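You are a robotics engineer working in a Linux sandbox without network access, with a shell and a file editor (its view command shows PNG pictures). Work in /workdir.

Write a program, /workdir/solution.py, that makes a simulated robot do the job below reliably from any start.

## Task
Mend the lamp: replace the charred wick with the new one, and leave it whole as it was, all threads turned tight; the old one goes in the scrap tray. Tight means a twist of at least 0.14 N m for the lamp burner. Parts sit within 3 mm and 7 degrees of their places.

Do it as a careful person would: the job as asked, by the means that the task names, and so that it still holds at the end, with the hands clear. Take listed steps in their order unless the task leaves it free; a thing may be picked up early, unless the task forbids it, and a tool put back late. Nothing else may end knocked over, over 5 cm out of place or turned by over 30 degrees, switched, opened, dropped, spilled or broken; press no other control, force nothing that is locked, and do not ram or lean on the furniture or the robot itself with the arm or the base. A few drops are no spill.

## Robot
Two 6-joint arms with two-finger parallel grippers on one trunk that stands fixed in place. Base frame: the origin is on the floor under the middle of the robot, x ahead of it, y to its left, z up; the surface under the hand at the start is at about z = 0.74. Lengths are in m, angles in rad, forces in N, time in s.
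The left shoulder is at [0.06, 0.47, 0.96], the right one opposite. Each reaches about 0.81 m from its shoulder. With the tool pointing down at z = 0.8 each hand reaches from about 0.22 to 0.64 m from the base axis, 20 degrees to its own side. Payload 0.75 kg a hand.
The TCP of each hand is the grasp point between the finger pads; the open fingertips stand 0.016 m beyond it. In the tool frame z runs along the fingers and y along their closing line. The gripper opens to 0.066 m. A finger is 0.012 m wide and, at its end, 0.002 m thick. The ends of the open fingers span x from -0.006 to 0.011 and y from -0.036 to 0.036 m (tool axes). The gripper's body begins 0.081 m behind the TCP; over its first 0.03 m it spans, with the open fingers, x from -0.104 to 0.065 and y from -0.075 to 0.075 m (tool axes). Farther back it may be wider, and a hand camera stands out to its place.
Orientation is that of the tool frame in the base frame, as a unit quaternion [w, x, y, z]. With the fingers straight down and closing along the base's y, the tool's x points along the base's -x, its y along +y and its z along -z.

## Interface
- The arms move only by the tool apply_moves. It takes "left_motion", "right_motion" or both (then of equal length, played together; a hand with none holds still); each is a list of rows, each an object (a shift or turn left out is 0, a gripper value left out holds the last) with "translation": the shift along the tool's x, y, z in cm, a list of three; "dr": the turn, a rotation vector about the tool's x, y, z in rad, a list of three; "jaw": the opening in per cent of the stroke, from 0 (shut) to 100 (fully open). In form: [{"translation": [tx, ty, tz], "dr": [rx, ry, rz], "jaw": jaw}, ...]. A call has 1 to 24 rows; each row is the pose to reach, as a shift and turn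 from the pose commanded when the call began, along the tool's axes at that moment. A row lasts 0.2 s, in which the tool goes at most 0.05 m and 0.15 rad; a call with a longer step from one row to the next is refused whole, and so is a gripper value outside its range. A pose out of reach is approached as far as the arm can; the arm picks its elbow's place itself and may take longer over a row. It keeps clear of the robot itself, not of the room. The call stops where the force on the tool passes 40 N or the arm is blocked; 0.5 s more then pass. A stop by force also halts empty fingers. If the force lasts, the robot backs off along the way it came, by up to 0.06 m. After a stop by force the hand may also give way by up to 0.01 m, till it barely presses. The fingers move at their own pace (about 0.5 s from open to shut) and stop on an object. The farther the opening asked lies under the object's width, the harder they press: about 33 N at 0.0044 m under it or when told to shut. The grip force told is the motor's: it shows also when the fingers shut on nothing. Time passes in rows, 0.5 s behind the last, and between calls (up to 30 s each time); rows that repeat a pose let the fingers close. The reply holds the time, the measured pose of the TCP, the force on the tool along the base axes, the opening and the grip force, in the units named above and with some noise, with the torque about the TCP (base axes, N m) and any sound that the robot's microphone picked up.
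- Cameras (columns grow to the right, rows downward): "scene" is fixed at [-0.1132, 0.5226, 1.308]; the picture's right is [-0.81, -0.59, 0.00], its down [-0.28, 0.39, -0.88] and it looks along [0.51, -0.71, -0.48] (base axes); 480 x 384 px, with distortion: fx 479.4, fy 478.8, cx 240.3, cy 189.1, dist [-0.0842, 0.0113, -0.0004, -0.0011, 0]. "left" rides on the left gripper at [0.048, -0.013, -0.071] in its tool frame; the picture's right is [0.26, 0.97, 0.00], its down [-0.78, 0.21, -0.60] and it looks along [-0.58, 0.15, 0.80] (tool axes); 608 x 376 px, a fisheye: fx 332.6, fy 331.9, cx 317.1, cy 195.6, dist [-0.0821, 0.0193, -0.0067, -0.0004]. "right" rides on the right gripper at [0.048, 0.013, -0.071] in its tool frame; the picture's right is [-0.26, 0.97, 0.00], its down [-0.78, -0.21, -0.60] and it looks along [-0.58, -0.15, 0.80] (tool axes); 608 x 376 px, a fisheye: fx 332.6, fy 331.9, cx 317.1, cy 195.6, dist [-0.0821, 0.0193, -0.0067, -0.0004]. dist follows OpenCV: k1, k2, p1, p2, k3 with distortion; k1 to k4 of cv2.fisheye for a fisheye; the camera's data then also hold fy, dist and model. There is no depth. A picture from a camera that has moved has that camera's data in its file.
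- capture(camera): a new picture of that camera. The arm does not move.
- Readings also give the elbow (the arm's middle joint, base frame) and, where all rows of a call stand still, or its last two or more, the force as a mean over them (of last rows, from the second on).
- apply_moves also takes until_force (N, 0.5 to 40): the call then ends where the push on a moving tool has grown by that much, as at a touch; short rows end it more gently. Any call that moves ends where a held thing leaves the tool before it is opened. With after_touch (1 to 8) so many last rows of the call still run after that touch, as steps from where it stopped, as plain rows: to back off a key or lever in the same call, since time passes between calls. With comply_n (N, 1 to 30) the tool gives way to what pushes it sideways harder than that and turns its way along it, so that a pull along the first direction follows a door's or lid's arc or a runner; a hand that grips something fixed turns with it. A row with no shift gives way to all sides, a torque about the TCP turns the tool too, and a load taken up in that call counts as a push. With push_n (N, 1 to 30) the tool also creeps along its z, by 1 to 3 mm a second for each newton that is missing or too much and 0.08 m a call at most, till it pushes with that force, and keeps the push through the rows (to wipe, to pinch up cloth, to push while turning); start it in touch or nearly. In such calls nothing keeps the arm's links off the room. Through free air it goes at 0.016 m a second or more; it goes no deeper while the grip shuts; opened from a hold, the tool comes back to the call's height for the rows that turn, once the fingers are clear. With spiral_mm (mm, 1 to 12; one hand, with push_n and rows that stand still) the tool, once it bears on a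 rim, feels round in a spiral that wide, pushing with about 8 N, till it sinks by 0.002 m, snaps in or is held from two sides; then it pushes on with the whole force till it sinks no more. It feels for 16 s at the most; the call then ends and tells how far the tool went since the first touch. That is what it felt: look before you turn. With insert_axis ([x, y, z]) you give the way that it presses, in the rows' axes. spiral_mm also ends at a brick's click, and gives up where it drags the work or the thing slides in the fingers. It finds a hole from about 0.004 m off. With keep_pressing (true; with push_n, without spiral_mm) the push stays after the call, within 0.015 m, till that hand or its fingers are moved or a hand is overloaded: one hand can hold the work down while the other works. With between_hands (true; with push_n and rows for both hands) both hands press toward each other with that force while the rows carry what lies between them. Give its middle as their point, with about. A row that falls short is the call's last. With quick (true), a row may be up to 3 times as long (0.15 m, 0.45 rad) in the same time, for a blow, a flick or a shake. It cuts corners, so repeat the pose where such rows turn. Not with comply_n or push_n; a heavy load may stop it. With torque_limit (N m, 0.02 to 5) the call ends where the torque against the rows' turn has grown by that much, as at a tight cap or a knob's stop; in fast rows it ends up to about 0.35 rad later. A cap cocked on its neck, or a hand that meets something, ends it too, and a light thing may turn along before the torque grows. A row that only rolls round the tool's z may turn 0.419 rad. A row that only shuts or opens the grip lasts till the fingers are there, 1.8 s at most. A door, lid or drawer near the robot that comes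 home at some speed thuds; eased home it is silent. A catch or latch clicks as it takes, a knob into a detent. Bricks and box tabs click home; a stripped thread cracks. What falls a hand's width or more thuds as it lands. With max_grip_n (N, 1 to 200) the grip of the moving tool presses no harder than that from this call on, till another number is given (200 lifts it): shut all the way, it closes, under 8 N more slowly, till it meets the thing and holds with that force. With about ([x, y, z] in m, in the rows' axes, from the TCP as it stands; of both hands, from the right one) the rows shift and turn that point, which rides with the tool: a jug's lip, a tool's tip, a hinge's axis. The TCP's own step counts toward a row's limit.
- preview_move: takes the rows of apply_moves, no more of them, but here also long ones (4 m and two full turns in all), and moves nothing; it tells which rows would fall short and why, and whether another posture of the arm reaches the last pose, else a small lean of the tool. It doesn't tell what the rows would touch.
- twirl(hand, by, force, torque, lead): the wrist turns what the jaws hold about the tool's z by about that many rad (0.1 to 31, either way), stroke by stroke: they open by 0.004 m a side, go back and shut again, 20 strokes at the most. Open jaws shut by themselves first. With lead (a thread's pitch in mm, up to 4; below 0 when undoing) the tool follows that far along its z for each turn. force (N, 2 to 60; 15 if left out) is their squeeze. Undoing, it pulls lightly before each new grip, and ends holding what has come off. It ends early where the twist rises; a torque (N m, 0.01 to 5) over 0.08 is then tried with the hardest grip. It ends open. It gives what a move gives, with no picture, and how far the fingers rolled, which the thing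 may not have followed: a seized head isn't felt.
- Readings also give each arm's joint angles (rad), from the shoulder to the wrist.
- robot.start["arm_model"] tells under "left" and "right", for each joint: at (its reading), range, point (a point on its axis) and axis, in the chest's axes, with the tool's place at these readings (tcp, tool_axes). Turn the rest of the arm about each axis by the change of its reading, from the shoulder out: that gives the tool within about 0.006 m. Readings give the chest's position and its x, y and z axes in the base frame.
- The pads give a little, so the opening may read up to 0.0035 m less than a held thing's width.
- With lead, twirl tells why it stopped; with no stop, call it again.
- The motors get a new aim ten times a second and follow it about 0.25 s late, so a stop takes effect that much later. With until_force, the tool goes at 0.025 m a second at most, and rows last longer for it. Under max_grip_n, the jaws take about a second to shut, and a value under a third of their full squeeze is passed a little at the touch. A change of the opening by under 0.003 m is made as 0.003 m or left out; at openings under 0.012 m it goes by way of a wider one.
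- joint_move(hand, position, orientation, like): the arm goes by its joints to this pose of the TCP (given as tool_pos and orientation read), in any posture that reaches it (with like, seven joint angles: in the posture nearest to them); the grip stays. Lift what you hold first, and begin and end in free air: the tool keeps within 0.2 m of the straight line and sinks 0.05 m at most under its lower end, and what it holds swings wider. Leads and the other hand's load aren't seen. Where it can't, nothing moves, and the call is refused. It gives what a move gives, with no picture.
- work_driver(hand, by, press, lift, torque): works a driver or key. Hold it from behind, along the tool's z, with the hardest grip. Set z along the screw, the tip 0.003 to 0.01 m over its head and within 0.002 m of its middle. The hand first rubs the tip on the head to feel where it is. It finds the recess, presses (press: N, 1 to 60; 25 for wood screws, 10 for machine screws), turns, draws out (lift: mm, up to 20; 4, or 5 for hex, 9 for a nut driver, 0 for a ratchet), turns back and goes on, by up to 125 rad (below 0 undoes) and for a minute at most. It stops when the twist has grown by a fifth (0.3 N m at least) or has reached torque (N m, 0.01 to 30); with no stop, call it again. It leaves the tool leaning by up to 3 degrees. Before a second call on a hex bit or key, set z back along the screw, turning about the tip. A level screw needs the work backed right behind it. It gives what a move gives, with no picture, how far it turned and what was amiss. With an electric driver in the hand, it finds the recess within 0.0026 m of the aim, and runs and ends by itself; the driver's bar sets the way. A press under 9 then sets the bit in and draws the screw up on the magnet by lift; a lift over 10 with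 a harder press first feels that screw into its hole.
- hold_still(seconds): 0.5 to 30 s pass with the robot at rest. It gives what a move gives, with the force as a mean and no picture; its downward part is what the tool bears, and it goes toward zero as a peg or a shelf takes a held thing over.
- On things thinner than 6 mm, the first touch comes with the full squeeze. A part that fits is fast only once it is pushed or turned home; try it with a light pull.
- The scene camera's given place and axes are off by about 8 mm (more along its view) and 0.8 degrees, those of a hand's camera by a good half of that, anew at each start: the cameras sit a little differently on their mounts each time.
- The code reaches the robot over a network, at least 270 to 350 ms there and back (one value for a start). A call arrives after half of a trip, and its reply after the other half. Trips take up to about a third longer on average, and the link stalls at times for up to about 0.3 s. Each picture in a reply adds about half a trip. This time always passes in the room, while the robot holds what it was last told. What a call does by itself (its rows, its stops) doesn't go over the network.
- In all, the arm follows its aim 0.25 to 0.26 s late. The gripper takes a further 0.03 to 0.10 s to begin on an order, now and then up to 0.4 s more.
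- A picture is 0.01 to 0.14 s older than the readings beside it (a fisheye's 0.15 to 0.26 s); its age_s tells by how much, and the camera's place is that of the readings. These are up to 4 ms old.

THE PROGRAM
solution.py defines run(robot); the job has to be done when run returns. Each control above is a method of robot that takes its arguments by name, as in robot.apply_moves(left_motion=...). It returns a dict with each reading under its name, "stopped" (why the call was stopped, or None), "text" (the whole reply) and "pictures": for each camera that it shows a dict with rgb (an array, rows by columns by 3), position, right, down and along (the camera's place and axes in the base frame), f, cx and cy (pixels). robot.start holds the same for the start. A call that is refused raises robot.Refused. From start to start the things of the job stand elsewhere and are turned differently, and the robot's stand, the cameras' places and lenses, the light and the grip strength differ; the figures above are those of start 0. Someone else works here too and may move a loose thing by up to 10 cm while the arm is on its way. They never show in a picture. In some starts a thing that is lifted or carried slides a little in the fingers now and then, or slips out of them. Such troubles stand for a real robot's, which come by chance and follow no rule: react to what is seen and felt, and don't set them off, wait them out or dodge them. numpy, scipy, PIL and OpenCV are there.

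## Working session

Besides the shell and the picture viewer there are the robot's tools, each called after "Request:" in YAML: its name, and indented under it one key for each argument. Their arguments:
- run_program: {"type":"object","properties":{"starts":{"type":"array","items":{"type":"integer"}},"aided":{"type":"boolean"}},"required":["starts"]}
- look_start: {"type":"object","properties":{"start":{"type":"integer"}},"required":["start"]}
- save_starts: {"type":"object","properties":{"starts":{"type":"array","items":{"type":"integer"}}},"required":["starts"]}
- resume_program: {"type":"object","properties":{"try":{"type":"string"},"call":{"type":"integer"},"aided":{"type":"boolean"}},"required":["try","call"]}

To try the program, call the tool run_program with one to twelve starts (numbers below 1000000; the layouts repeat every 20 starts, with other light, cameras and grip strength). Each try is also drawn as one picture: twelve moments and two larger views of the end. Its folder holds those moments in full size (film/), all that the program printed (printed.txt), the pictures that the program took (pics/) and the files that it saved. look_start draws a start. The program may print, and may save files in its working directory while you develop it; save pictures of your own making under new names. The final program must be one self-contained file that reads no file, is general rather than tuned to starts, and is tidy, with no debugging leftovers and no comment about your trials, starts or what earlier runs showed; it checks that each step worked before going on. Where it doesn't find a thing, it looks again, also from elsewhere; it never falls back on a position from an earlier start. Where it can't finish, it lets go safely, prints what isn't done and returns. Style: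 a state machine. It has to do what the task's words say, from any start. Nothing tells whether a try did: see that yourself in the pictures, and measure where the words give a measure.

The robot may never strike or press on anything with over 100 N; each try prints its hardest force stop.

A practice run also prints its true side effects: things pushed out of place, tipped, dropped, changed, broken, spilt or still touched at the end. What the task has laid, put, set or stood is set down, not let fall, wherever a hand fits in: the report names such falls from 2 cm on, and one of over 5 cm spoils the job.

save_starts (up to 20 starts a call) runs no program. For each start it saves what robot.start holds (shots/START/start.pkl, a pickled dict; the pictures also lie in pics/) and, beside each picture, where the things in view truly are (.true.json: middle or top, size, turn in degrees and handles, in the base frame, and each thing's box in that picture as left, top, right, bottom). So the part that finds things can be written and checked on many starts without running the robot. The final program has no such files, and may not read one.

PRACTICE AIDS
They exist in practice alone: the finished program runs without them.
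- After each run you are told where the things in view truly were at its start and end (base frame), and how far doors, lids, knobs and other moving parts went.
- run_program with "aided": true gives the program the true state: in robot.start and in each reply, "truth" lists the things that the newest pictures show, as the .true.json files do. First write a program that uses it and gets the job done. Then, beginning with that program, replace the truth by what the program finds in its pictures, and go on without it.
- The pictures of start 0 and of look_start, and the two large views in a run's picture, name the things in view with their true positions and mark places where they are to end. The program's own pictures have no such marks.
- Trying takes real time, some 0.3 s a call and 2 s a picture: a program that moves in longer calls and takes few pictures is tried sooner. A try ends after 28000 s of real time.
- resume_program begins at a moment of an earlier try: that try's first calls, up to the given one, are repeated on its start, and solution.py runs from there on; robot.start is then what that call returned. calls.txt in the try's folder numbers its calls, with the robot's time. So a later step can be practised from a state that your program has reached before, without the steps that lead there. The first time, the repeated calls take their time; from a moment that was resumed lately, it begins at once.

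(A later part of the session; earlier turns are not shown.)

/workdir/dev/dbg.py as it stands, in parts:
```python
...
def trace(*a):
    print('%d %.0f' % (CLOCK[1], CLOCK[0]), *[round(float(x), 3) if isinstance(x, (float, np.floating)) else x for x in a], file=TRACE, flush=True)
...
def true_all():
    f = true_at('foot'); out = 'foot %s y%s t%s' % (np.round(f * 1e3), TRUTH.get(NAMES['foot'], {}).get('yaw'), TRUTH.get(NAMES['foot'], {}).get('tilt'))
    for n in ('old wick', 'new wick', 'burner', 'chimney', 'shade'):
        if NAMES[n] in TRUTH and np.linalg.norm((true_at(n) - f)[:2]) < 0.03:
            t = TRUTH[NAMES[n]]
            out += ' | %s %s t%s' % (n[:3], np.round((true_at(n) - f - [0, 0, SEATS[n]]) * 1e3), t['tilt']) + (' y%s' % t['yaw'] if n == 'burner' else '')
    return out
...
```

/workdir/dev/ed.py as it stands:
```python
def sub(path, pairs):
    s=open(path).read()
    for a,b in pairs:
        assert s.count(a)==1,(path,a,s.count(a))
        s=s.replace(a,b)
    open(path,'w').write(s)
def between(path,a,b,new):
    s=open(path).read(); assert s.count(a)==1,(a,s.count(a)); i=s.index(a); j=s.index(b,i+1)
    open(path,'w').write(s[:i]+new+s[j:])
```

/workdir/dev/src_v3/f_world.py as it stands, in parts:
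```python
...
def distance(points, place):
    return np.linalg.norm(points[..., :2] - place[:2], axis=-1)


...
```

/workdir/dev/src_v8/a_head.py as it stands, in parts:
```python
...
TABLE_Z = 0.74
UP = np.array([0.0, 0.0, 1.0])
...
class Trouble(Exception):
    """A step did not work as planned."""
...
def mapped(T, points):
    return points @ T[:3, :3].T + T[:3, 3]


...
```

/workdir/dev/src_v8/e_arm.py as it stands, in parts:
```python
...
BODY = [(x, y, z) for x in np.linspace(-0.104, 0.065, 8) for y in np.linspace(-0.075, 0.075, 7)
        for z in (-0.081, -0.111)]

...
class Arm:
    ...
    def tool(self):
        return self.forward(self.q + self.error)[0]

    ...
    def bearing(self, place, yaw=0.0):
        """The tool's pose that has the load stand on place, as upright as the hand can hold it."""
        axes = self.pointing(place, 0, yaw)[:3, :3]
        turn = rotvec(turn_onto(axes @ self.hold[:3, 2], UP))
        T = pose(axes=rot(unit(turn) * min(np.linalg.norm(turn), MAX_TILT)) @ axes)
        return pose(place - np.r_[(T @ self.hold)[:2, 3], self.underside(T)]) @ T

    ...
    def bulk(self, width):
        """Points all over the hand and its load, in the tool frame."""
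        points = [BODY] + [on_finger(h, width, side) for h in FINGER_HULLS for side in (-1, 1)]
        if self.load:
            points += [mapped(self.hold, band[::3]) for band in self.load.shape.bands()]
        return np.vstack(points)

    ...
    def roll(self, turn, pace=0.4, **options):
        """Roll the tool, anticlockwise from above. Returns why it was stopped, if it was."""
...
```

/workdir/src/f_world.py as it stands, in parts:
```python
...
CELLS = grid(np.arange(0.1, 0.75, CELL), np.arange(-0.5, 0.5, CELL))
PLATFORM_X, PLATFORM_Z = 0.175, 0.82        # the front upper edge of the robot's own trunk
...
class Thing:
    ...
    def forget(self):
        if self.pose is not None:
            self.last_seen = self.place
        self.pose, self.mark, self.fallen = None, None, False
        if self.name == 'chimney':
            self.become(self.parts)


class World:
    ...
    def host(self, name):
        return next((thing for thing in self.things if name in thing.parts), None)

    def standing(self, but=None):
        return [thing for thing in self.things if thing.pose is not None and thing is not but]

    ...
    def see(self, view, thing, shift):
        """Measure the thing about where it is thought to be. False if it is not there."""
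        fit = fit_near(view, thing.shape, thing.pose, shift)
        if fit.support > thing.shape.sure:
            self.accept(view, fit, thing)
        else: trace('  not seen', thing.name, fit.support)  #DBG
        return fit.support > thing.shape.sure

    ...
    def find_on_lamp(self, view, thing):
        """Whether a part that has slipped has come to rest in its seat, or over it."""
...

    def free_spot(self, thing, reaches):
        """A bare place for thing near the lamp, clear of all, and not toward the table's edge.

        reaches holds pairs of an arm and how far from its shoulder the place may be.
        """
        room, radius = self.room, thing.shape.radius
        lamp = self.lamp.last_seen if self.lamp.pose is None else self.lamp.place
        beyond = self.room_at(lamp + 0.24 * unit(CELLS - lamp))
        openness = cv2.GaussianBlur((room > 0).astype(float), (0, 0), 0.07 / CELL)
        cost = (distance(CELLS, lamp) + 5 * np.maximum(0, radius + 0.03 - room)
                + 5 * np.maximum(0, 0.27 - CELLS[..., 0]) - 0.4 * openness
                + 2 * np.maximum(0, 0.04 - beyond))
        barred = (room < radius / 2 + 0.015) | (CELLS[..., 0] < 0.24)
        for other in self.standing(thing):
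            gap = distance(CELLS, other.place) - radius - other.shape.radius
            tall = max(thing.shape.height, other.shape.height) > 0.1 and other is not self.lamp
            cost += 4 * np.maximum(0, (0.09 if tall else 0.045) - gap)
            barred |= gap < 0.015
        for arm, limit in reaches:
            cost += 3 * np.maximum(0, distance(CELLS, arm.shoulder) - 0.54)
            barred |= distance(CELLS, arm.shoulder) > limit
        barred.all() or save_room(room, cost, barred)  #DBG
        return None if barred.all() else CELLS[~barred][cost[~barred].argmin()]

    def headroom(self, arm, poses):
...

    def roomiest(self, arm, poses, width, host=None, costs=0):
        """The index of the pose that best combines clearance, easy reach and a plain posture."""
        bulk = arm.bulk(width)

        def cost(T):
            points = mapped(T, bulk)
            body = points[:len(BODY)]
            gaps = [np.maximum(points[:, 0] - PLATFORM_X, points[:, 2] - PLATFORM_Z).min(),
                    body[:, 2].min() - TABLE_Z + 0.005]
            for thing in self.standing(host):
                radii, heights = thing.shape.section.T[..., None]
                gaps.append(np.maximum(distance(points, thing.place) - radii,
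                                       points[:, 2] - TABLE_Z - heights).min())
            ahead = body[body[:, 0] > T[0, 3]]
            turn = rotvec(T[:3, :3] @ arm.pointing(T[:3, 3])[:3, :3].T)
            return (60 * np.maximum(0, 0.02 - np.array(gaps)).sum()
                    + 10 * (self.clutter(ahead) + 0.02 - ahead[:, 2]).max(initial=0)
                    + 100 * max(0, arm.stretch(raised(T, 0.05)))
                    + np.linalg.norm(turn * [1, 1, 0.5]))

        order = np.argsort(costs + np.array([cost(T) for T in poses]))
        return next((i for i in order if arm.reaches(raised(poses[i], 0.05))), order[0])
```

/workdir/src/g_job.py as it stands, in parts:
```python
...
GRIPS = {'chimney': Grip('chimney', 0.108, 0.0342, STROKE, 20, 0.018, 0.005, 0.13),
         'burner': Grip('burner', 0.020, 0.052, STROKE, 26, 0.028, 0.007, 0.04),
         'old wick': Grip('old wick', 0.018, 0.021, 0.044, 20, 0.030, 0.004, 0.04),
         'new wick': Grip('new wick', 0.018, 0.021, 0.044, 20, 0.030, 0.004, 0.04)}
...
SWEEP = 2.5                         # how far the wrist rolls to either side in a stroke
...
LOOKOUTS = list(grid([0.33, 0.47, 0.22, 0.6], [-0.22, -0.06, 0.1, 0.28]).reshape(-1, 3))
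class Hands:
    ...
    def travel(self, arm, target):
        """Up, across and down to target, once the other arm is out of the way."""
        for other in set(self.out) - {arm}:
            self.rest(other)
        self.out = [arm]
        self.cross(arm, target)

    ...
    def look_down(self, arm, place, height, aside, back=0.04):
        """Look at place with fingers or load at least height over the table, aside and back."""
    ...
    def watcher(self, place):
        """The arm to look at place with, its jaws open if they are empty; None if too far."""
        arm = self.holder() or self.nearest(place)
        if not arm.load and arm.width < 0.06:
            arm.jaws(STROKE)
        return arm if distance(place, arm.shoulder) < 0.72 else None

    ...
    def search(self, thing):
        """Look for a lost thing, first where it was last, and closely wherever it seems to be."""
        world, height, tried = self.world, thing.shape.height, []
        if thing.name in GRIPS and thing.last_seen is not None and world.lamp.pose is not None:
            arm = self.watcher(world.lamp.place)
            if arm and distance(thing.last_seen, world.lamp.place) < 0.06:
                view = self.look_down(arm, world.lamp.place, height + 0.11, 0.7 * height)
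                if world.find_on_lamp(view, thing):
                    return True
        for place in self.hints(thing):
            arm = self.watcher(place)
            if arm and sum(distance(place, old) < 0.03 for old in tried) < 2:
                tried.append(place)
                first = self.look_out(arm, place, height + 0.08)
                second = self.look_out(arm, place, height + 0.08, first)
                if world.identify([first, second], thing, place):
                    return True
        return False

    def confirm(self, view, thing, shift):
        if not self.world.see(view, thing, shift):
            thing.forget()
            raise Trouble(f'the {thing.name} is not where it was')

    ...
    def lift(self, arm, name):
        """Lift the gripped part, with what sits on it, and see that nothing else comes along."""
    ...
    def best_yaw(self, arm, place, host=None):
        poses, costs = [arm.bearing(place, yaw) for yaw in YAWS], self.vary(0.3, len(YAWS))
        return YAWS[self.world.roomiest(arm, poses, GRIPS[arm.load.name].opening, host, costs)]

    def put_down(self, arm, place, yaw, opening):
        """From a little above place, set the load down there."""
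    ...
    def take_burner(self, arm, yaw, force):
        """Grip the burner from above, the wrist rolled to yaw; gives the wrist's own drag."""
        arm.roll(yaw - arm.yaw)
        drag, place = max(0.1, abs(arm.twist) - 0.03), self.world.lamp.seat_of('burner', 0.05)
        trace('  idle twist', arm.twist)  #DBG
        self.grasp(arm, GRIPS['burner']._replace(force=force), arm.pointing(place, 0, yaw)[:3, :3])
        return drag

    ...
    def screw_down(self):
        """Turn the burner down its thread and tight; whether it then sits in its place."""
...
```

```bash
cd /workdir && sed -n 380,720p src/g_job.py; cat src/a_head.py
```

```text
            raise Trouble(f'something is in the way of the {thing.name}')
        held, arm.load = arm.tool @ arm.hold, None
        thing.last_seen = np.r_[held[:2, 3], place[2]]
        thing.pose = pose(thing.last_seen) if lean(held) < 0.1 else None
        self.let_go(arm, opening)
        if thing.pose is not None:
            self.confirm(self.view(arm), thing, 0.003)

    def park(self, arm, *reaches):
        """Set the load down on the bare table, where the (arm, range) pairs reach it too."""
        world, thing = self.world, arm.load
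        reaches += ((arm, EASY_REACH - 0.015 - WRIST_TO_TCP * np.clip(arm.hold[0, 2], -0.4, 0.1)),)
        for lookout in sorted(LOOKOUTS, key=lambda place: distance(place, arm.tool[:3, 3])):
            place = world.free_spot(thing, reaches)
            if place is not None:
                yaw = self.best_yaw(arm, place)
                trace('put down', thing.name, place, 'yaw', yaw)  #DBG
                self.travel(arm, arm.bearing(place + 0.035 * UP, yaw))
                self.view(arm)
                return self.put_down(arm, place, yaw, GRIPS[thing.name].opening)
            if self.watcher(lookout):
                self.look_out(arm, lookout)
        raise Trouble(f'no bare place for the {thing.name} is to be seen')

    def scrap(self):
        """Stand the old wick in the middle of the tray."""
        tray = self.world.tray
        arm = self.fetch('old wick', tray.place + Tray.floor * UP)
        self.inspect(arm, tray)
        yaw = self.best_yaw(arm, tray.place + Tray.floor * UP, tray)
        self.hover(arm, tray, lambda: arm.bearing(tray.place + 0.04 * UP, yaw), 0.002)
        self.put_down(arm, tray.place + Tray.floor * UP, yaw, 0.034)
        trace('scrapped', true_loose())  #DBG
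        self.inspect(arm, tray)

    def fit(self, name):
        """Set the part on the lamp, in its seat."""
        lamp, grip = self.world.lamp, GRIPS[name]
        arm = self.fetch(name, lamp.seat_of(name, grip.entry))
        self.inspect(arm, lamp)
        if name == 'burner':
            self.verify(arm, 'new wick')
        yaw = self.best_yaw(arm, lamp.seat_of(name), lamp)
        self.hover(arm, lamp, lambda: arm.bearing(lamp.seat_of(name, grip.entry + 0.005), yaw),
                   0.0008 if name == 'chimney' else 0.00045)
        trace('insert', name, 'yaw', yaw, true_all())  #DBG
        lamp.mark = None
        steps = [0.010] + [0.005] * int((grip.entry - grip.slack) / 0.005)
        if self.lower(arm, *steps) > SEATS[name] + grip.slack:
            arm.shift(grip.entry + 0.01)
            raise Trouble(f'the {name} does not go into its seat')
        self.leave_on_lamp(arm)
        self.verify(arm, name)

    def verify(self, arm, name):
        """The lamp's top part has to be seen in its seat, or else it counts as lost."""
        if not self.in_place(arm, name):
            self.world.split(name)
            raise Trouble(f'the {name} does not sit in its place')

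    def leave_on_lamp(self, arm):
        thing, arm.load = arm.load, None
        self.world.join(thing)
        self.let_go(arm, GRIPS[thing.name].opening)

    def in_place(self, arm, name):
        """Look, if need be from a second place, whether the lamp's top part is in its seat."""
        lamp = self.world.lamp
        for aside in (0.13, 0.17) if name == 'chimney' else (0, 0.05):
            view = self.look_down(arm, lamp.place, 0.13, aside) if aside else self.view(arm)
            if self.world.see(view, lamp, 0.005) and self.world.seated(view, name):
                return True
        return False

    # the burner's thread

    def over_burner(self):
        arm = self.nearest(self.world.lamp.place)
        arm.jaws(STROKE)
        self.inspect(arm, self.world.lamp)
        return arm

    def take_burner(self, arm, yaw, force):
        """Grip the burner from above, the wrist rolled to yaw; gives the wrist's own drag."""
        arm.roll(yaw - arm.yaw)
        drag, place = max(0.1, abs(arm.twist) - 0.03), self.world.lamp.seat_of('burner', 0.05)
        trace('  idle twist', arm.twist)  #DBG
        self.grasp(arm, GRIPS['burner']._replace(force=force), arm.pointing(place, 0, yaw)[:3, :3])
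        return drag

    def unscrew(self):
        """Undo the burner stroke by stroke and lift it off."""
        lamp, arm = self.world.lamp, self.over_burner()
        while lamp.rise < THREAD:
            self.take_burner(arm, -SWEEP, 20)
            arm.roll(SWEEP - arm.yaw, 0.3)
            trace('stroke', arm.twist, arm.lift, (arm.tool - arm.aim)[:3, 3] * 1e3, true_all())  #DBG
            lamp.become(lamp.parts, min(THREAD, lamp.rise + 2 * SWEEP * LEAD))
            self.let_go(arm, STROKE)
        self.take_burner(arm, -SWEEP, 20)
        arm.roll(-arm.yaw, 0.3)
        self.lift(arm, 'burner')

    def screw_down(self):
        """Turn the burner down its thread and tight; whether it then sits in its place."""
        lamp, arm, twists = self.world.lamp, self.over_burner(), [0.0]
        for _ in range(8):
            twists += self.stroke_down(arm, self.take_burner(arm, SWEEP, 28))
            tight = max(twists) > HARD or sum(twist > FIRM for twist in twists) > SNUG_STEPS
            rise = max(LEAD / 2, lamp.rise - LEAD * (SWEEP - arm.yaw))
            lamp.become(lamp.parts, 0 if tight else rise)
            self.let_go(arm, STROKE)
            if tight:
                return self.in_place(arm, 'burner')
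        return False

    def stroke_down(self, arm, drag):
        """One stroke, up to where the burner stops running freely; gives the twists met there."""
        arm.shift(-0.005)
        while arm.yaw > -2.0:
            stopped = arm.roll(-0.5, 0.13, torque_limit=0.12)
            trace('  turn', arm.yaw, stopped, 'twist', arm.twist, 'lift', arm.lift, 'sag', arm.sag * 1e3, true_all())  #DBG
            if stopped:
                arm.shift(-0.004)
            if stopped or -arm.twist - drag > FIRM:
                twists = self.snug(arm, drag)
                if max(twists) > FIRM:
                    return twists
        return []

    def snug(self, arm, drag):
        """Turn on by a few small steps only, as fingers that keep slipping drag the lamp away."""
        twists = []
        for _ in range(SNUG_STEPS):
            arm.roll(-0.04)
            twists.append(-arm.twist - drag)
            trace('  snug', arm.yaw, arm.goal[5] - arm.q[5], 'twist', arm.twist, true_all())  #DBG
            if twists[-1] > HARD or arm.yaw < -2.9:
                break
        return twists

    # after a trouble

    def get_clear(self):
        """Note a load that is gone, and draw empty fingers off whatever they are at."""
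        for arm in self.out:
            if arm.load and not self.grips(arm):
                arm.load.last_seen, arm.load = arm.tool[:3, 3], None
            if not arm.load:
                self.let_go(arm, min(STROKE, max(arm.width + 0.016, 0.044)))

    def shed(self):
        """Lower the load right where it is till something bears it, and let go."""
        arm = self.holder()
        if arm:
            self.lower(arm, *[0.006] * 40)
            opening, arm.load = GRIPS[arm.load.name].opening, None
            self.let_go(arm, opening)


# ---------------------------------------------------------------- the state machine

MAX_TROUBLES, MAX_STATES = 20, 120  # after which the job is given up


class Mender:
    """Each state is a method. It names the next state, or leaves that to next_state."""

    def __init__(self, robot):
        self.robot, self.hands = robot, Hands(robot)
        self.world, self.lamp = self.hands.world, self.hands.world.lamp
        self.troubles, self.missed, self.checked = [], [], False

    def run(self):
        state, states_left = self.first_look, MAX_STATES
        while state != self.finish:
            states_left -= 1
            if states_left < 0 or len(self.troubles) > MAX_TROUBLES:
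                state = self.give_up
            trace('STATE', state.__name__)  #DBG
            self.hands.unrest = min(1, self.troubles.count(state) / 3)
            try:
                state = state() or self.next_state()
            except Exception as trouble:        # whatever went wrong, the hands must get clear
                isinstance(trouble, Trouble) or print(__import__('traceback').format_exc())  #DBG
                print(f'{state.__name__}: {trouble}')
                trace('TROUBLE', trouble, true_all(), true_loose())  #DBG
                self.troubles.append(state)
                state = self.recover
        self.finish()

    def next_state(self):
        if self.world.lost():
            return self.search
        (state, part), arm = self.next_step(), self.hands.holder()
        return self.set_aside if arm and arm.load.name != part else state

    def next_step(self):
        """The first step of the job that is not done, and the part that may be in hand for it."""
        parts, old = self.lamp.parts, self.world.host('old wick')
        if self.crowding():
            return self.move_chimney, None
        if self.fallen():
            return self.stand_up, None
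        if 'old wick' in parts and 'chimney' in parts:
            return self.move_chimney, None
        if 'old wick' in parts and 'burner' in parts:
            return self.take_off_burner, None
        if old and not self.world.scrapped(old):
            return self.scrap_old_wick, 'old wick'
        if 'new wick' not in parts:
            return self.fit_new_wick, 'new wick'
        if 'burner' not in parts:
            return self.fit_burner, 'burner'
        if self.lamp.rise:
            return self.tighten_burner, None
        if 'chimney' not in parts:
            return self.fit_chimney, 'chimney'
        return (self.finish if self.checked else self.check), None

    def fallen(self):
        return [thing for thing in self.world.standing()
                if thing.fallen and not self.world.scrapped(thing)]

    def crowding(self):
        """Whether the chimney stands so near the lamp or a part that no hand fits in."""
        chimney = self.world.host('chimney')
        others = [thing for thing in self.world.standing(chimney) if thing is not self.world.tray]
        return (chimney is not self.lamp and chimney.pose is not None and not chimney.fallen
                and any(distance(thing.middle, chimney.place) < thing.shape.radius + 0.07
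                        for thing in others))

    def first_look(self):
        for arm in self.hands.arms:
            view = Sight(arm, self.robot.start)
            self.world.note_table(view)
            self.take_stock(view)
        return self.survey

    def survey(self):
        for place in LOOKOUTS[:4]:
            self.take_stock(self.hands.look_out(self.hands.watcher(place), place))

    def take_stock(self, view):
        for thing in self.world.things:
            self.world.find(view, thing)

    def search(self):
        """Look for a lost thing; failing that, with empty hands; failing that, once more."""
        thing = self.world.lost()[0]
        if self.hands.search(thing):
            return None
        if self.hands.holder():
            return self.set_aside
        if thing not in self.missed:
            self.missed.append(thing)
            raise Trouble(f'the {thing.name} is nowhere to be seen')
        if thing.name != 'old wick':
            return self.give_up
        self.world.things.remove(thing)

    def stand_up(self):
        thing = self.fallen()[0]
        if thing.rise:
            self.hands.tip_up(thing)
        else:
            self.hands.stand_up(thing)

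    def move_chimney(self):
        self.hands.park(self.hands.pick('chimney', self.world.host('chimney').seat_of('chimney')))

    def take_off_burner(self):
        self.hands.unscrew()

    def set_aside(self):
        arm = self.hands.holder()
        if arm:
            self.hands.park(arm)

    def scrap_old_wick(self):
        self.hands.scrap()

    def fit_new_wick(self):
        self.hands.fit('new wick')

    def fit_burner(self):
        self.hands.fit('burner')

    def tighten_burner(self):
        if not self.hands.screw_down():
            self.lamp.become(self.lamp.parts, 0)
            return self.take_off_burner

    def fit_chimney(self):
        self.hands.fit('chimney')

    def check(self):
        """See that the old wick is still in the tray."""
        old, arm = self.world.host('old wick'), self.hands.watcher(self.world.tray.place)
        self.hands.inspect(arm, self.world.tray)
        if old:
            self.hands.confirm(self.hands.view(arm), old, 0.005)
        self.checked = True

    def recover(self):
        """Get clear; a load that has failed at the same step three times is gripped anew."""
        self.hands.get_clear()
        if self.hands.holder() and self.troubles[-3:] == self.troubles[-1:] * 3:
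            self.troubles.append(self.recover)
            return self.set_aside

    def give_up(self):
        """Set down what is held, on a bare place or else right where it is."""
        for step in (self.hands.get_clear, self.set_aside, self.hands.shed):
            with suppress(Exception):
                step()
        return self.finish

    def finish(self):
        """Take the hands away and tell what is not done."""
        for arm in self.hands.out:
            with suppress(Exception):
                self.hands.rest(arm)
        world, parts = self.world, self.lamp.parts
        goals = {'the old wick is not seen in the tray': world.scrapped(world.host('old wick')),
                 'the new wick is not in': 'new wick' in parts,
                 'the burner is not screwed on tight': 'burner' in parts and not self.lamp.rise,
                 'chimney and shade are not on': 'chimney' in parts}
        undone = [text for text, done in goals.items() if not done]
        print('Not done: ' + '; '.join(undone) + '.' if undone else 'The lamp is mended.')


def run(robot):
    Mender(robot).run()
"""Mend the paraffin lamp: old wick out and into the scrap tray, new wick in, all put back.

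The program is a state machine (class Mender). It sees with the two hand cameras: a thing is
first spotted by its colours and then measured by fitting its outline to the picture's edges.
Each camera is calibrated on its own fingers, and the joints' zero errors are worked out from
the things seen standing on the table. Lengths are in m unless marked mm; a pose is a 4 x 4
matrix, and a part's z is its axis, with the origin in its underside.
"""
from collections import namedtuple
from contextlib import suppress
from itertools import product

import cv2
import numpy as np
from scipy.ndimage import gaussian_filter1d, maximum_filter1d
from scipy.spatial import ConvexHull
from scipy.spatial.transform import Rotation

TABLE_Z = 0.74
UP = np.array([0.0, 0.0, 1.0])
TURN = 2 * np.pi


class Trouble(Exception):
    """A step did not work as planned."""


# ---------------------------------------------------------------- geometry

def unit(v):
    return v / (np.linalg.norm(v, axis=-1, keepdims=True) + 1e-12)


def distance(points, place):
    """Distance as seen from above."""
    return np.linalg.norm(points[..., :2] - place[:2], axis=-1)


def rot(vector):
    return cv2.Rodrigues(np.asarray(vector, float))[0]


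def rotvec(matrix):
    return Rotation.from_matrix(matrix).as_rotvec()


def pose(place=(0, 0, 0), axes=np.eye(3)):
    T = np.eye(4)
    T[:3, :3], T[:3, 3] = axes, place
    return T


def true_axes(columns):
    u, _, v = np.linalg.svd(np.array(columns, float).T)
    return u @ v


def inv(T):
    return pose(-T[:3, 3] @ T[:3, :3], T[:3, :3].T)


def mapped(T, points):
    return points @ T[:3, :3].T + T[:3, 3]


def raised(T, height):
    return pose(height * UP) @ T


def spun(T, turn):
    """T turned about the vertical through its own origin."""
    return pose(T[:3, 3], rot(turn * UP) @ T[:3, :3])


def nudged(T, change):
    """T shifted by change[:3] and turned about its own origin by change[3:]."""
    return pose(T[:3, 3] + change[:3], rot(change[3:]) @ T[:3, :3])


def change_between(A, B):
    return np.r_[B[:3, 3] - A[:3, 3], rotvec(B[:3, :3] @ A[:3, :3].T)]


def turn_onto(a, b):
    """The smallest turn that takes direction a to direction b."""
    normal = np.cross(a, b)
    return rot(unit(normal) * np.arctan2(np.linalg.norm(normal), a @ b))


def lean(T):
    return np.arccos(np.clip(T[2, 2], -1, 1))


def doubt(point, shift, tilt):
    """Covariance of a pose at point that may be shifted, and tilted about the frame's origin."""
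    spread = np.diag(np.r_[np.broadcast_to(shift, 3), np.broadcast_to(tilt, 3)])
    spread[:3, 3:] = np.cross(spread[3:, 3:], point).T
    return spread @ spread.T
```

```bash
cd /workdir && cat dev/ed.py && cat > /tmp/e1.py <<'EOF'
exec(open('/workdir/dev/ed.py').read())
sub('src/e_arm.py', [("for z in (-0.081, -0.111)]", "for z in (-0.081, -0.111, -0.141)]")])
sub('src/f_world.py', [
('''    def free_spot(self, thing, reaches):
        """A bare place for thing near the lamp, clear of all, and not toward the table's edge.

        reaches holds pairs of an arm and how far from its shoulder the place may be.
        """
''', '''    def free_spots(self, thing, reaches):
        """Bare places for thing, the best first: near the lamp, clear of all and of the edge.

        reaches holds pairs of an arm and how far from its shoulder a place may be.
        """
'''),
('''        return None if barred.all() else CELLS[~barred][cost[~barred].argmin()]
''', '''        spots = []
        while len(spots) < 10 and not barred.all():
            spots.append(CELLS[~barred][cost[~barred].argmin()])
            barred |= distance(CELLS, spots[-1]) < 0.04
        return spots
'''),
('''    def roomiest(self, arm, poses, width, host=None, costs=0):
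''', '''    def gaps(self, points, host=None):
        """How far the points keep from the robot's trunk, and from each thing but host."""
        gaps = [np.maximum(points[:, 0] - PLATFORM_X, points[:, 2] - PLATFORM_Z).min()]
        for thing in self.standing(host):
            radii, heights = thing.shape.section.T[..., None]
            gaps.append(np.maximum(distance(points, thing.place) - radii,
                                   points[:, 2] - TABLE_Z - heights).min())
        return np.array(gaps)

    def roomiest(self, arm, poses, width, host=None, costs=0):
'''),
('''            body = points[:len(BODY)]
            gaps = [np.maximum(points[:, 0] - PLATFORM_X, points[:, 2] - PLATFORM_Z).min(),
                    body[:, 2].min() - TABLE_Z + 0.005]
            for thing in self.standing(host):
                radii, heights = thing.shape.section.T[..., None]
                gaps.append(np.maximum(distance(points, thing.place) - radii,
                                       points[:, 2] - TABLE_Z - heights).min())
            ahead = body[body[:, 0] > T[0, 3]]
''', '''            body, gaps = points[:len(BODY)], self.gaps(points, host)
            gaps = np.r_[gaps, body[:, 2].min() - TABLE_Z + 0.005]
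            ahead = body[body[:, 0] > T[0, 3]]
'''),
('''            return (60 * np.maximum(0, 0.02 - np.array(gaps)).sum()
''', '''            return (60 * np.maximum(0, 0.02 - gaps).sum() + 10 * sum(gaps[:-1] < 0.003)
'''),
])
sub('src/g_job.py', [
('''        for lookout in sorted(LOOKOUTS, key=lambda place: distance(place, arm.tool[:3, 3])):
            place = world.free_spot(thing, reaches)
            if place is not None:
                yaw = self.best_yaw(arm, place)
                trace('put down', thing.name, place, 'yaw', yaw)  #DBG
                self.travel(arm, arm.bearing(place + 0.035 * UP, yaw))
                self.view(arm)
                return self.put_down(arm, place, yaw, GRIPS[thing.name].opening)
''', '''        opening = GRIPS[thing.name].opening

        def clearance(choice):
            return min(0.015, world.gaps(mapped(arm.bearing(*choice), arm.bulk(opening))).min())

        for lookout in sorted(LOOKOUTS, key=lambda place: distance(place, arm.tool[:3, 3])):
            spots = world.free_spots(thing, reaches)
            if spots:
                place, yaw = max([(spot, self.best_yaw(arm, spot)) for spot in spots], key=clearance)
                trace('put down', thing.name, place, 'yaw', yaw, 'clear', clearance((place, yaw)), 'first', spots[0], clearance((spots[0], self.best_yaw(arm, spots[0]))))  #DBG
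                self.travel(arm, arm.bearing(place + 0.035 * UP, yaw))
                self.view(arm)
                return self.put_down(arm, place, yaw, opening)
'''),
('''        if thing.name in GRIPS and thing.last_seen is not None and world.lamp.pose is not None:
            arm = self.watcher(world.lamp.place)
            if arm and distance(thing.last_seen, world.lamp.place) < 0.06:
                view = self.look_down(arm, world.lamp.place, height + 0.11, 0.7 * height)
                if world.find_on_lamp(view, thing):
                    return True
''', '''        if thing.name in GRIPS and thing.last_seen is not None and self.lies_on_lamp(thing):
            return True
'''),
('''    def confirm(self, view, thing, shift):
''', '''    def lies_on_lamp(self, thing):
        """Whether a part that was lost near the lamp is seen on it."""
        lamp, height = self.world.lamp, thing.shape.height
        arm = lamp.pose is not None and self.watcher(lamp.place)
        if not arm or distance(thing.last_seen, lamp.place) > 0.09:
            return False
        view = self.look_down(arm, lamp.place, height + 0.11, 0.7 * height)
        there = self.world.see(view, lamp, 0.008)
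        found = self.world.find_on_lamp(view, thing)
        if not (there or found):
            self.confirm(view, lamp, 0.008)
        return found

    def confirm(self, view, thing, shift):
'''),
('''            self.take_burner(arm, -SWEEP, 20)
            arm.roll(SWEEP - arm.yaw, 0.3)
            trace(''', '''            self.stroke_up(arm, SWEEP, 20)
            trace('''),
('''        self.take_burner(arm, -SWEEP, 20)
        arm.roll(-arm.yaw, 0.3)
        self.lift(arm, 'burner')
''', '''        self.stroke_up(arm, 0, GRIPS['burner'].force)
        self.lift(arm, 'burner')

    def stroke_up(self, arm, yaw, force):
        """One stroke, up to yaw. It begins step by step, till the burner is felt to run freely."""
        drag = self.take_burner(arm, -SWEEP, force)
        arm.roll(0.1)
        for _ in range(6):
            arm.roll(0.1)
            trace('  loosen', arm.yaw, 'twist', arm.twist, 'drag', drag, true_all())  #DBG
            if arm.twist - drag < 0.15 and not arm.roll(yaw - arm.yaw, 0.3):
                return
        raise Trouble('the burner does not come loose')
'''),
])
EOF
python3 /tmp/e1.py && grep -n "free_spot\b" src/*.py dev/*.py | head; cat build.py; sed -n 1,200p dev/freeze.py
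```

```text
def sub(path, pairs):
    s=open(path).read()
    for a,b in pairs:
        assert s.count(a)==1,(path,a,s.count(a))
        s=s.replace(a,b)
    open(path,'w').write(s)
def between(path,a,b,new):
    s=open(path).read(); assert s.count(a)==1,(a,s.count(a)); i=s.index(a); j=s.index(b,i+1)
    open(path,'w').write(s[:i]+new+s[j:])
dev/final_v7.py:1133:    def free_spot(self, thing, reaches):
dev/final_v7.py:1568:            place = world.free_spot(thing, reaches)
dev/final_v8.py:1133:    def free_spot(self, thing, reaches):
dev/final_v8.py:1570:            place = world.free_spot(thing, reaches)
import sys,glob,re,os
mode=sys.argv[1]
files=sorted(glob.glob('src/*.py'))
src=''.join(open(f).read() for f in files)
if mode=='final':
    src=''.join(l for l in src.splitlines(True) if '#DBG' not in l)
else:
    fz=repr((sys.argv[2],int(sys.argv[3]),sys.argv[4] if len(sys.argv)>4 else 'next')) if len(sys.argv)>3 else 'None'
    src+=open('dev/dbg.py').read()+'FROZEN = '+fz+'\nDROPS = '+os.environ.get('DROPS','None')+'\n'
open('solution.py','w').write(src); compile(src,'solution.py','exec'); print(len(src.splitlines()),'lines')
# freeze.py RUN CALL : replay the run with its own source up to CALL, and pickle the Mender
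import sys,pickle,os
RUN,CALL=sys.argv[1],int(sys.argv[2])
os.makedirs('/tmp/rp_'+RUN,exist_ok=True); os.makedirs('/workdir/dev/frozen',exist_ok=True)
text=open(f'/workdir/runs/{RUN}/solution.py').read(); os.chdir('/tmp/rp_'+RUN)
exec(text)
L=pickle.load(open(f'/workdir/runs/{RUN}/log.pkl','rb'))
class Done(BaseException): pass
class R:
    class Refused(Exception): pass
    def __getattr__(s,n): raise Done()
if globals().get('FROZEN'):
    tap=Tap(R(),L[:CALL+1],FROZEN[1]); m=thaw(tap)
else:
    tap=Tap(R(),L[:CALL+1]); m=Mender(tap)
if 'rig' in globals(): rig(m)
try: m.run()
except Done: pass
m.robot=None; m.troubles=[]; m.mishaps=None
m.hands.__dict__.pop('cross',None); m.__dict__.pop('next_state',None)
for a in m.hands.arms: a.robot=None
for g in m.world.glimpses: g[-2].image=None
if L[0][0]=='start': pickle.dump(L[0][2]['pictures'],open('/workdir/dev/frozen/%s_pics.pkl'%RUN[-7:].lstrip('_'),'wb'))
pickle.dump((m,dict(TRUTH)),open(f'/workdir/dev/frozen/{RUN}_{CALL}.pkl','wb'))
print(CLOCK,[(t.parts,t.pose is None) for t in m.world.things],[a.load and a.load.name for a in m.hands.arms])
```

```bash
cd /workdir && cat > /tmp/e2.py <<'EOF'
exec(open('/workdir/dev/ed.py').read())
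between('src/g_job.py', "        arm.roll(0.1)\n        for _ in range(6):", "    def screw_down(self):", '''        for step in range(7):
            arm.roll(0.1)
            trace('  loosen', arm.yaw, 'twist', arm.twist, 'drag', drag, true_all())  #DBG
            free = step > 0 and arm.twist - drag < 0.15
            if free:
                break
        if not free or arm.roll(yaw - arm.yaw, 0.3):
            raise Trouble('the burner does not come loose')

''')
sub('src/g_job.py', [('''        there = self.world.see(view, lamp, 0.008)
        found = self.world.find_on_lamp(view, thing)
        if not (there or found):
            self.confirm(view, lamp, 0.008)
        return found
''','''        there, found = self.world.see(view, lamp, 0.008), self.world.find_on_lamp(view, thing)
        if not (there or found):
            lamp.forget()
            raise Trouble('the lamp is not where it was')
        return found
''')])
EOF
python3 /tmp/e2.py && ls runs | tail -15 && ls dev/frozen | tail -20; grep -n "STATE\|TROUBLE\|put down" runs/041_start136/trace.txt | cut -c1-200
```

```text
039_start124
040_start124
041_start121
041_start124
041_start128
041_start129
041_start130
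041_start131
041_start132
041_start133
041_start134
041_start135
041_start136
041_start137
042_start137
020_start30_151.pkl
020_start30_210.pkl
022_start44_334.pkl
022_start44_370.pkl
025_start61_42.pkl
025_start65_36.pkl
025_start69_32.pkl
030_start84_285.pkl
035_start115_393.pkl
035_start115_395.pkl
039_start124_135.pkl
041_start137_131.pkl
start44_pics.pkl
start61_pics.pkl
start65_pics.pkl
start69_pics.pkl
start84_pics.pkl
tart115_pics.pkl
tart124_pics.pkl
tart137_pics.pkl
1:0 0 STATE first_look
20:0 0 STATE survey
48:14 38 STATE move_chimney
57:28 60 put down chimney [0.45 0.21 0.74] yaw 0.0
63:38 74 STATE take_off_burner
100:104 181 STATE set_aside
101:104 181 put down burner [0.28 0.2  0.74] yaw 0.0
103:105 185 TROUBLE stopped in row 9 (left hand): the held thing left the tool; the commanded pose is now the measured one foot [360.  70. 740.] y-89.0 t0 | old [1. 0. 0.] t0 | bur [ 2. -2. 37.] t0 y1
104:105 185 STATE recover
105:108 189 STATE search
123:118 212 STATE stand_up
132:132 247 put down burner [0.28 0.18 0.74] yaw 1.2
137:142 266 STATE search
176:152 292 STATE scrap_old_wick
205:197 372 STATE fit_new_wick
247:257 463 STATE fit_burner
290:316 550 STATE tighten_burner
353:407 696 STATE fit_chimney
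355:411 703 TROUBLE the chimney is not where it was foot [361.  70. 740.] y-90.0 t0 | new [0. 0. 0.] t0 | bur [0. 0. 0.] t0 y-17.0 foot [361.  70. 740.] t0 | old wick [333. -80. 744.] t0 | new wick [3
356:411 703 STATE recover
357:414 707 STATE search
409:530 1036 TROUBLE the chimney is nowhere to be seen foot [361.  70. 740.] y-90.0 t0 | new [0. 0. 0.] t0 | bur [0. 0. 0.] t0 y-17.0 foot [361.  70. 740.] t0 | old wick [333. -80. 744.] t0 | new wick
410:530 1036 STATE recover
411:533 1043 STATE search
463:655 1415 STATE give_up
```

```bash
cd /workdir && grep -n "STATE\|TROUBLE\|put down\|stroke" runs/041_start137/trace.txt | cut -c1-220; cat dev/dbg.py
```

```text
1:0 0 STATE first_look
14:0 0 STATE survey
42:14 37 STATE move_chimney
53:32 64 put down chimney [0.5  0.16 0.74] yaw 0.0
59:42 78 STATE take_off_burner
68:59 107 stroke 0.148 1.5 [-0.9  -1.18  1.34] foot [360.  70. 740.] y-90.0 t0 | old [0. 0. 0.] t0 | bur [0. 0. 2.] t0 y-169.0
75:73 132 stroke 0.112 0.0 [-1.54 -1.12  1.27] foot [360.  70. 740.] y-90.0 t0 | old [0. 0. 0.] t0 | bur [0. 0. 3.] t0 y119.0
82:87 156 stroke 0.16 0.2 [0.83 1.73 0.97] foot [360.  71. 740.] y-89.0 t0 | old [0. 0. 0.] t0 | bur [0. 0. 4.] t0 y45.0
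94:108 189 TROUBLE stopped in row 4 (left hand): the held thing left the tool; the commanded pose is now the measured one foot [360.  71. 740.] y-89.0 t0 | old [-1.  1.  0.] t0 | bur [0. 0. 4.] t0 y-171.0 foot [360.  71.
95:108 189 STATE recover
96:111 193 STATE search
98:115 198 STATE take_off_burner
109:134 226 TROUBLE the burner is not to be seen in the fingers foot [363.  45. 740.] y-63.0 t0 | old [0. 0. 0.] t0 | bur [0. 0. 4.] t0 y-158.0 foot [363.  45. 740.] t0 | old wick [363.  45. 802.] t0 | new wick [239.  38
110:134 226 STATE recover
111:137 230 STATE search
165:266 641 TROUBLE the burner is nowhere to be seen foot [363.  45. 740.] y-63.0 t0 | old [0. 0. 0.] t0 | bur [0. 0. 4.] t0 y-158.0 foot [363.  45. 740.] t0 | old wick [363.  45. 802.] t0 | new wick [239.  38. 740.] t0 
166:266 641 STATE recover
167:269 649 STATE search
221:418 1146 STATE give_up


# ---- development only
import pickle, os, time as _time
np.set_printoptions(precision=2, suppress=True, linewidth=200)
TRUTH, LOG, CLOCK = {}, [], [0.0, 0, 0]
NAMES = {'foot': 'paraffin lamp foot', 'old wick': 'charred wick', 'new wick': 'new wick', 'burner': 'lamp burner',
         'chimney': 'lamp chimney', 'shade': 'lamp shade', 'tray': 'scrap tray'}
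TRACE = open('trace.txt', 'w')
def trace(*a):
    print('%d %.0f' % (CLOCK[1], CLOCK[0]), *[round(float(x), 3) if isinstance(x, (float, np.floating)) else x for x in a], file=TRACE, flush=True)
def true_at(n):
    t = TRUTH.get(NAMES[n])
    return np.array(t['centre'][:2] + [t['foot_top_z'][0]]) if t else np.full(3, np.nan)
def true_all():
    f = true_at('foot'); out = 'foot %s y%s t%s' % (np.round(f * 1e3), TRUTH.get(NAMES['foot'], {}).get('yaw'), TRUTH.get(NAMES['foot'], {}).get('tilt'))
    for n in ('old wick', 'new wick', 'burner', 'chimney', 'shade'):
        if NAMES[n] in TRUTH and np.linalg.norm((true_at(n) - f)[:2]) < 0.03:
            t = TRUTH[NAMES[n]]
            out += ' | %s %s t%s' % (n[:3], np.round((true_at(n) - f - [0, 0, SEATS[n]]) * 1e3), t['tilt']) + (' y%s' % t['yaw'] if n == 'burner' else '')
    return out
def true_loose():
    return ' | '.join('%s %s t%s' % (n, np.round(true_at(n) * 1e3), TRUTH[NAMES[n]].get('tilt')) for n in NAMES if NAMES[n] in TRUTH)
def save_room(room, cost, barred):
    im = np.dstack([np.clip(room * 3000 + 60, 0, 255) * (room > 0), ~barred * np.clip(255 - 600 * (cost - cost[~barred].min()), 40, 255), (room <= 0) * 60]).astype(np.uint8)
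    cv2.imwrite('room%d.png' % CLOCK[1], cv2.resize(im[::-1, ::-1], None, fx=3, fy=3, interpolation=cv2.INTER_NEAREST))
class Tap:
    def __init__(s, robot, replay=None, first=0):
        s.robot = robot; s.Refused = robot.Refused; s.replay = list(replay or [])[first:]
        LOG.extend([('skip', {}, {})] * first)
        s.start = s.take('start', {}, s.replay.pop(0)[2] if s.replay else robot.start)
    def take(s, name, kw, r):
        t = r.get('truth', [])
        for x in (t if isinstance(t, list) else t['things']): TRUTH[x['name']] = x
        CLOCK[0] = r.get('time_s', CLOCK[0]); CLOCK[1] = len(LOG); LOG.append((name, kw, r)); return r
    def __getattr__(s, name):
        def call(**kw):
            if s.replay:
                n, k, r = s.replay.pop(0); assert n == name, (len(LOG), n, name); return s.take(name, kw, r)
            return s.take(name, kw, getattr(s.robot, name)(**kw))
        return call
def thaw(tap):
    class U(pickle.Unpickler):
        def find_class(s, mod, name): return globals()[name] if mod == '__main__' else super().find_class(mod, name)
    m, truth = U(open('/workdir/dev/frozen/%s_%d.pkl' % FROZEN[:2], 'rb')).load()
    TRUTH.update({**truth, **TRUTH}); m.robot = tap
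    for a in m.hands.arms: a.robot = tap
    for k, v in dict(rng=np.random.default_rng(0), unrest=0.0).items(): m.hands.__dict__.setdefault(k, v)
    for i, g in enumerate(m.world.glimpses):
        if len(g) == 4:
            g[2].__class__ = Sight; g[2].arm, g[2].q = g[:2]; m.world.glimpses[i] = g[2:]
    if 'pictures' not in tap.start or len(tap.start['pictures']) < 3: tap.start = {**tap.start, 'pictures': pickle.load(open('/workdir/dev/frozen/%s_pics.pkl' % FROZEN[0][-7:].lstrip('_'), 'rb'))}
    m.world.map_room(); m.troubles = [None]; m.missed = []
    for t in m.world.things: t.become(t.parts, t.rise if hasattr(t, 'rise') else t.undone * LEAD)
    m.first_look = getattr(m, FROZEN[2]) if FROZEN[2] != 'next' else m.next_state
    return m
def rig(m):
    """Practice only: open the jaws part way through the n-th carry of a part, with a tilt."""
    if not DROPS: return
    key = int(abs(m.hands.arms[0].mount[0, 3]) * 1e7)
    plan = [list(d) for d in DROPS[key % len(DROPS)]]; trace('RIG', plan)
    hands = m.hands
    shifts = [d for d in plan if d[0] == 'shift']; next0 = m.next_state
    def next_state():
        state = next0()
        for d in list(shifts):
            if state.__name__ == d[1]:
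                shifts.remove(d); t = m.world.host(d[2]); t.pose = pose([d[3], d[4], 0]) @ t.pose; t.mark = None; trace('SHIFTED', d)
        return state
    if shifts: m.next_state = next_state
    def cross(arm, target):
        for d in plan:
            if arm.load and arm.load.name == d[0] and distance(target[:3, 3], arm.aim[:3, 3]) > 0.07:
                d[1] -= 1
                if d[1] == 0:
                    move = arm.move
                    def cut(*T, **kw):
                        del arm.move
                        n = max(1, int(len(T) * d[2])); move(*T[:n], **kw)
                        if d[3]: move(raised(nudged(arm.aim, np.r_[0, 0, 0, d[3] * arm.aim[:3, 1]]), d[4]))
                        arm.jaws(STROKE); arm.jaws(0, 10); trace('DROPPED', d, arm.tool[:3, 3])
                        if len(d) > 5:
                            arm.robot.hold_still(seconds=3); arm.jaws(STROKE); arm.robot.capture(camera='scene'); arm.robot.capture(camera=arm.name)
                            trace('LANDED', true_loose()); raise SystemExit
                        raise Halted('dropped on purpose')
                    arm.move = cut
        Hands.cross(hands, arm, target)
    hands.cross = cross
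def run(robot):
    try:
        m = thaw(Tap(robot, None, FROZEN[1])) if FROZEN else Mender(Tap(robot))
        rig(m); m.run()
    except SystemExit: pass
    except Exception:
        import traceback; print(traceback.format_exc())
    finally:
        pickle.dump(LOG, open('log.pkl', 'wb')); trace('END', true_all(), true_loose())
```

```bash
cd /workdir && python3 dev/freeze.py 041_start136 118 && python3 dev/freeze.py 041_start137 115 && python3 dev/freeze.py 041_start137 137 && python3 build.py dev 041_start136 118 stand_up
```

```text
set_aside: stopped in row 9 (left hand): the held thing left the tool; the commanded pose is now the measured one
[212.2, 118, 0] [(['foot', 'old wick'], False), (['new wick'], False), (['tray'], False), (['chimney', 'shade'], False), (['burner'], False)] [None, None]
take_off_burner: stopped in row 4 (left hand): the held thing left the tool; the commanded pose is now the measured one
[197.6, 115, 0] [(['foot', 'old wick', 'burner'], False), (['new wick'], False), (['tray'], False), (['chimney', 'shade'], False)] [None, None]
take_off_burner: stopped in row 4 (left hand): the held thing left the tool; the commanded pose is now the measured one
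take_off_burner: the burner is not to be seen in the fingers
[230.2, 137, 0] [(['foot', 'old wick'], False), (['new wick'], False), (['tray'], False), (['chimney', 'shade'], False), (['burner'], True)] [None, None]
2052 lines
```

Request:
resume_program:
  try: "041_start136"
  call: 118
  aided: true

```text
start 136: the program ran to its end; ended at 736 s after 309 calls; force stops 0; side effects: none; picture: runs/043_start136/film.png
truly, at the start (base frame, m): new wick middle [0.369, -0.185, 0.756], turned -35.0 degrees; lamp chimney middle [0.36, 0.07, 0.872], turned -90.0 degrees; lamp shade middle [0.36, 0.07, 0.88], turned -90.0 degrees; lamp burner middle [0.36, 0.07, 0.81], turned -90.0 degrees; charred wick middle [0.36, 0.07, 0.818], turned -90.0 degrees; lamp scrap top [0.331, -0.078, 0.744], turned 72.0 degrees; paraffin lamp foot middle [0.36, 0.07, 0.786], turned -90.0 degrees; scrap tray middle [0.331, -0.078, 0.751], turned 72.0 degrees; leaflet middle [0.623, 0.038, 0.873], turned -99.0 degrees
truly, at the end (base frame, m): new wick middle [0.36, 0.071, 0.818], turned -18.0 degrees; lamp chimney middle [0.361, 0.07, 0.872], turned -89.0 degrees; lamp shade middle [0.361, 0.071, 0.88], turned -89.0 degrees; lamp burner middle [0.36, 0.07, 0.81], turned -6.0 degrees; charred wick middle [0.332, -0.077, 0.76], turned -99.0 degrees; lamp scrap top [0.331, -0.078, 0.744], turned 72.0 degrees; mould side middle [0.39, -0.419, 0.773], turned 180.0 degrees; mould side middle [0.39, -0.463, 0.773], turned 180.0 degrees; long divider middle [0.39, -0.509, 0.77], turned 0.0 degrees; clamping frame middle [0.302, -0.68, 0.757], turned -90.0 degrees; mould base middle [0.47, -0.68, 0.748], turned -90.0 degrees; paraffin lamp foot middle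 [0.36, 0.07, 0.786], turned -90.0 degrees; scrap tray middle [0.331, -0.078, 0.751], turned 72.0 degrees
The lamp is mended.
```

```bash
cd /workdir && grep -n "STATE\|TROUBLE\|put down\|stroke\|pick" runs/043_start136/trace.txt | cut -c1-220; python3 build.py dev 041_start137 115 take_off_burner
```

```text
1:118 212 STATE stand_up
3:123 222 pick burner left pitch, yaw [0.6 0.8] of [-0.75 -1.6 ]
10:132 236 put down burner [0.24 0.24 0.74] yaw 0.8 clear 0.011 first [0.28 0.18 0.74] -0.01
15:141 251 STATE search
64:152 281 STATE scrap_old_wick
66:157 304 pick old wick left pitch, yaw [0.14 0.  ] of [ 0.14 -1.6 ]
92:197 363 STATE fit_new_wick
94:203 379 pick new wick right pitch, yaw [0.28 0.  ] of [ 0.28 -1.6 ]
131:256 455 STATE fit_burner
133:262 470 pick burner left pitch, yaw [0. 0.] of [ 0.  -1.6]
162:297 518 STATE tighten_burner
216:378 651 STATE fit_chimney
218:382 658 pick chimney left pitch, yaw [0. 0.] of [ 0.  -1.6]
243:420 717 STATE check
2052 lines
```

Request:
resume_program:
  try: "041_start137"
  call: 115
  aided: true

```text
start 137: the program ran to its end; ended at 659 s after 289 calls; force stops 0; side effects: none; picture: runs/044_start137/film.png
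truly, at the start (base frame, m): new wick middle [0.239, 0.038, 0.756], turned 151.0 degrees; lamp chimney middle [0.36, 0.07, 0.872], turned -90.0 degrees; lamp shade middle [0.36, 0.07, 0.88], turned -90.0 degrees; lamp burner middle [0.36, 0.07, 0.81], turned -90.0 degrees; lamp scrap top [0.386, -0.121, 0.744], turned -48.0 degrees; scrap tray middle [0.386, -0.121, 0.751], turned -48.0 degrees; paraffin lamp foot middle [0.36, 0.07, 0.786], turned -90.0 degrees; leaflet middle [0.62, -0.185, 0.873], turned -87.0 degrees; mould side middle [0.39, -0.418, 0.773], turned 180.0 degrees; mould side middle [0.39, -0.462, 0.773], turned 180.0 degrees
truly, at the end (base frame, m): new wick middle [0.361, 0.071, 0.818], turned 95.0 degrees; lamp chimney middle [0.36, 0.072, 0.872], turned -90.0 degrees; lamp shade middle [0.36, 0.072, 0.88], turned -90.0 degrees; lamp burner middle [0.36, 0.071, 0.81], turned -28.0 degrees; charred wick middle [0.387, -0.12, 0.76], turned -100.0 degrees; lamp scrap top [0.386, -0.121, 0.744], turned -48.0 degrees; mould side middle [0.39, -0.418, 0.773], turned 180.0 degrees; mould side middle [0.39, -0.462, 0.773], turned 180.0 degrees; long divider middle [0.39, -0.509, 0.77], turned 0.0 degrees; leaflet middle [0.62, -0.185, 0.873], turned -87.0 degrees; scrap tray middle [0.386, -0.121, 0.751], turned -48.0 degrees; clamping frame middle [0.302, -0.68, 0.757], turned -90.0 degrees; mould base middle [0.47, -0.68, 0.748], turned -90.0 degrees; paraffin lamp foot middle [0.36, 0.071, 0.786], turned -89.0 degrees
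The lamp is mended.
```

```bash
cd /workdir && grep -n "STATE\|TROUBLE\|put down\|stroke\|pick\|loosen" runs/044_start137/trace.txt | cut -c1-220; python3 build.py dev 041_start137 137 search
```

```text
1:115 198 STATE take_off_burner
13:135 225   loosen -2.415 twist 0.145 drag 0.1 foot [360.  71. 740.] y-89.0 t0 | old [-1.  0.  0.] t0 | bur [0. 0. 4.] t0 y-166.0
14:136 227   loosen -2.315 twist 0.146 drag 0.1 foot [360.  71. 740.] y-89.0 t0 | old [-1.  0.  0.] t0 | bur [0. 0. 4.] t0 y-161.0
19:141 234 STATE set_aside
20:141 234 put down burner [0.29 0.18 0.74] yaw 0.0 clear 0.015 first [0.29 0.18 0.74] 0.015
27:152 249 STATE scrap_old_wick
29:158 264 pick old wick right pitch, yaw [0.22 0.  ] of [ 0.22 -1.6 ]
60:204 333 STATE fit_new_wick
62:209 346 pick new wick left pitch, yaw [0.05 1.2 ] of [ 0.  -1.6]
89:243 396 STATE fit_burner
91:247 402 pick burner left pitch, yaw [0.05 0.  ] of [ 0.  -1.6]
124:284 454 STATE tighten_burner
175:360 580 STATE fit_chimney
177:364 588 pick chimney left pitch, yaw [0. 0.] of [ 0.  -1.6]
201:397 641 STATE check
2052 lines
```

Request:
resume_program:
  try: "041_start137"
  call: 137
  aided: true

```text
start 137: the program ran to its end; ended at 758 s after 332 calls; force stops 0; side effects: none; picture: runs/045_start137/film.png
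truly, at the start (base frame, m): new wick middle [0.239, 0.038, 0.756], turned 151.0 degrees; lamp chimney middle [0.36, 0.07, 0.872], turned -90.0 degrees; lamp shade middle [0.36, 0.07, 0.88], turned -90.0 degrees; lamp burner middle [0.36, 0.07, 0.81], turned -90.0 degrees; lamp scrap top [0.386, -0.121, 0.744], turned -48.0 degrees; scrap tray middle [0.386, -0.121, 0.751], turned -48.0 degrees; paraffin lamp foot middle [0.36, 0.07, 0.786], turned -90.0 degrees; leaflet middle [0.62, -0.185, 0.873], turned -87.0 degrees; mould side middle [0.39, -0.418, 0.773], turned 180.0 degrees; mould side middle [0.39, -0.462, 0.773], turned 180.0 degrees
truly, at the end (base frame, m): lamp chimney middle [0.364, 0.045, 0.872], turned -90.0 degrees; lamp shade middle [0.364, 0.044, 0.88], turned -90.0 degrees; lamp burner middle [0.363, 0.045, 0.81], turned -18.0 degrees; charred wick middle [0.387, -0.121, 0.76], turned -35.0 degrees; lamp scrap top [0.387, -0.12, 0.744], turned -48.0 degrees; mould side middle [0.39, -0.418, 0.773], turned 180.0 degrees; mould side middle [0.39, -0.462, 0.773], turned 180.0 degrees; long divider middle [0.39, -0.509, 0.77], turned 0.0 degrees; leaflet middle [0.62, -0.185, 0.873], turned -87.0 degrees; scrap tray middle [0.387, -0.12, 0.751], turned -48.0 degrees; clamping frame middle [0.302, -0.68, 0.757], turned -90.0 degrees; mould base middle [0.47, -0.68, 0.748], turned -90.0 degrees
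scrap_old_wick: the fingers came down on something at the old wick
The lamp is mended.
```

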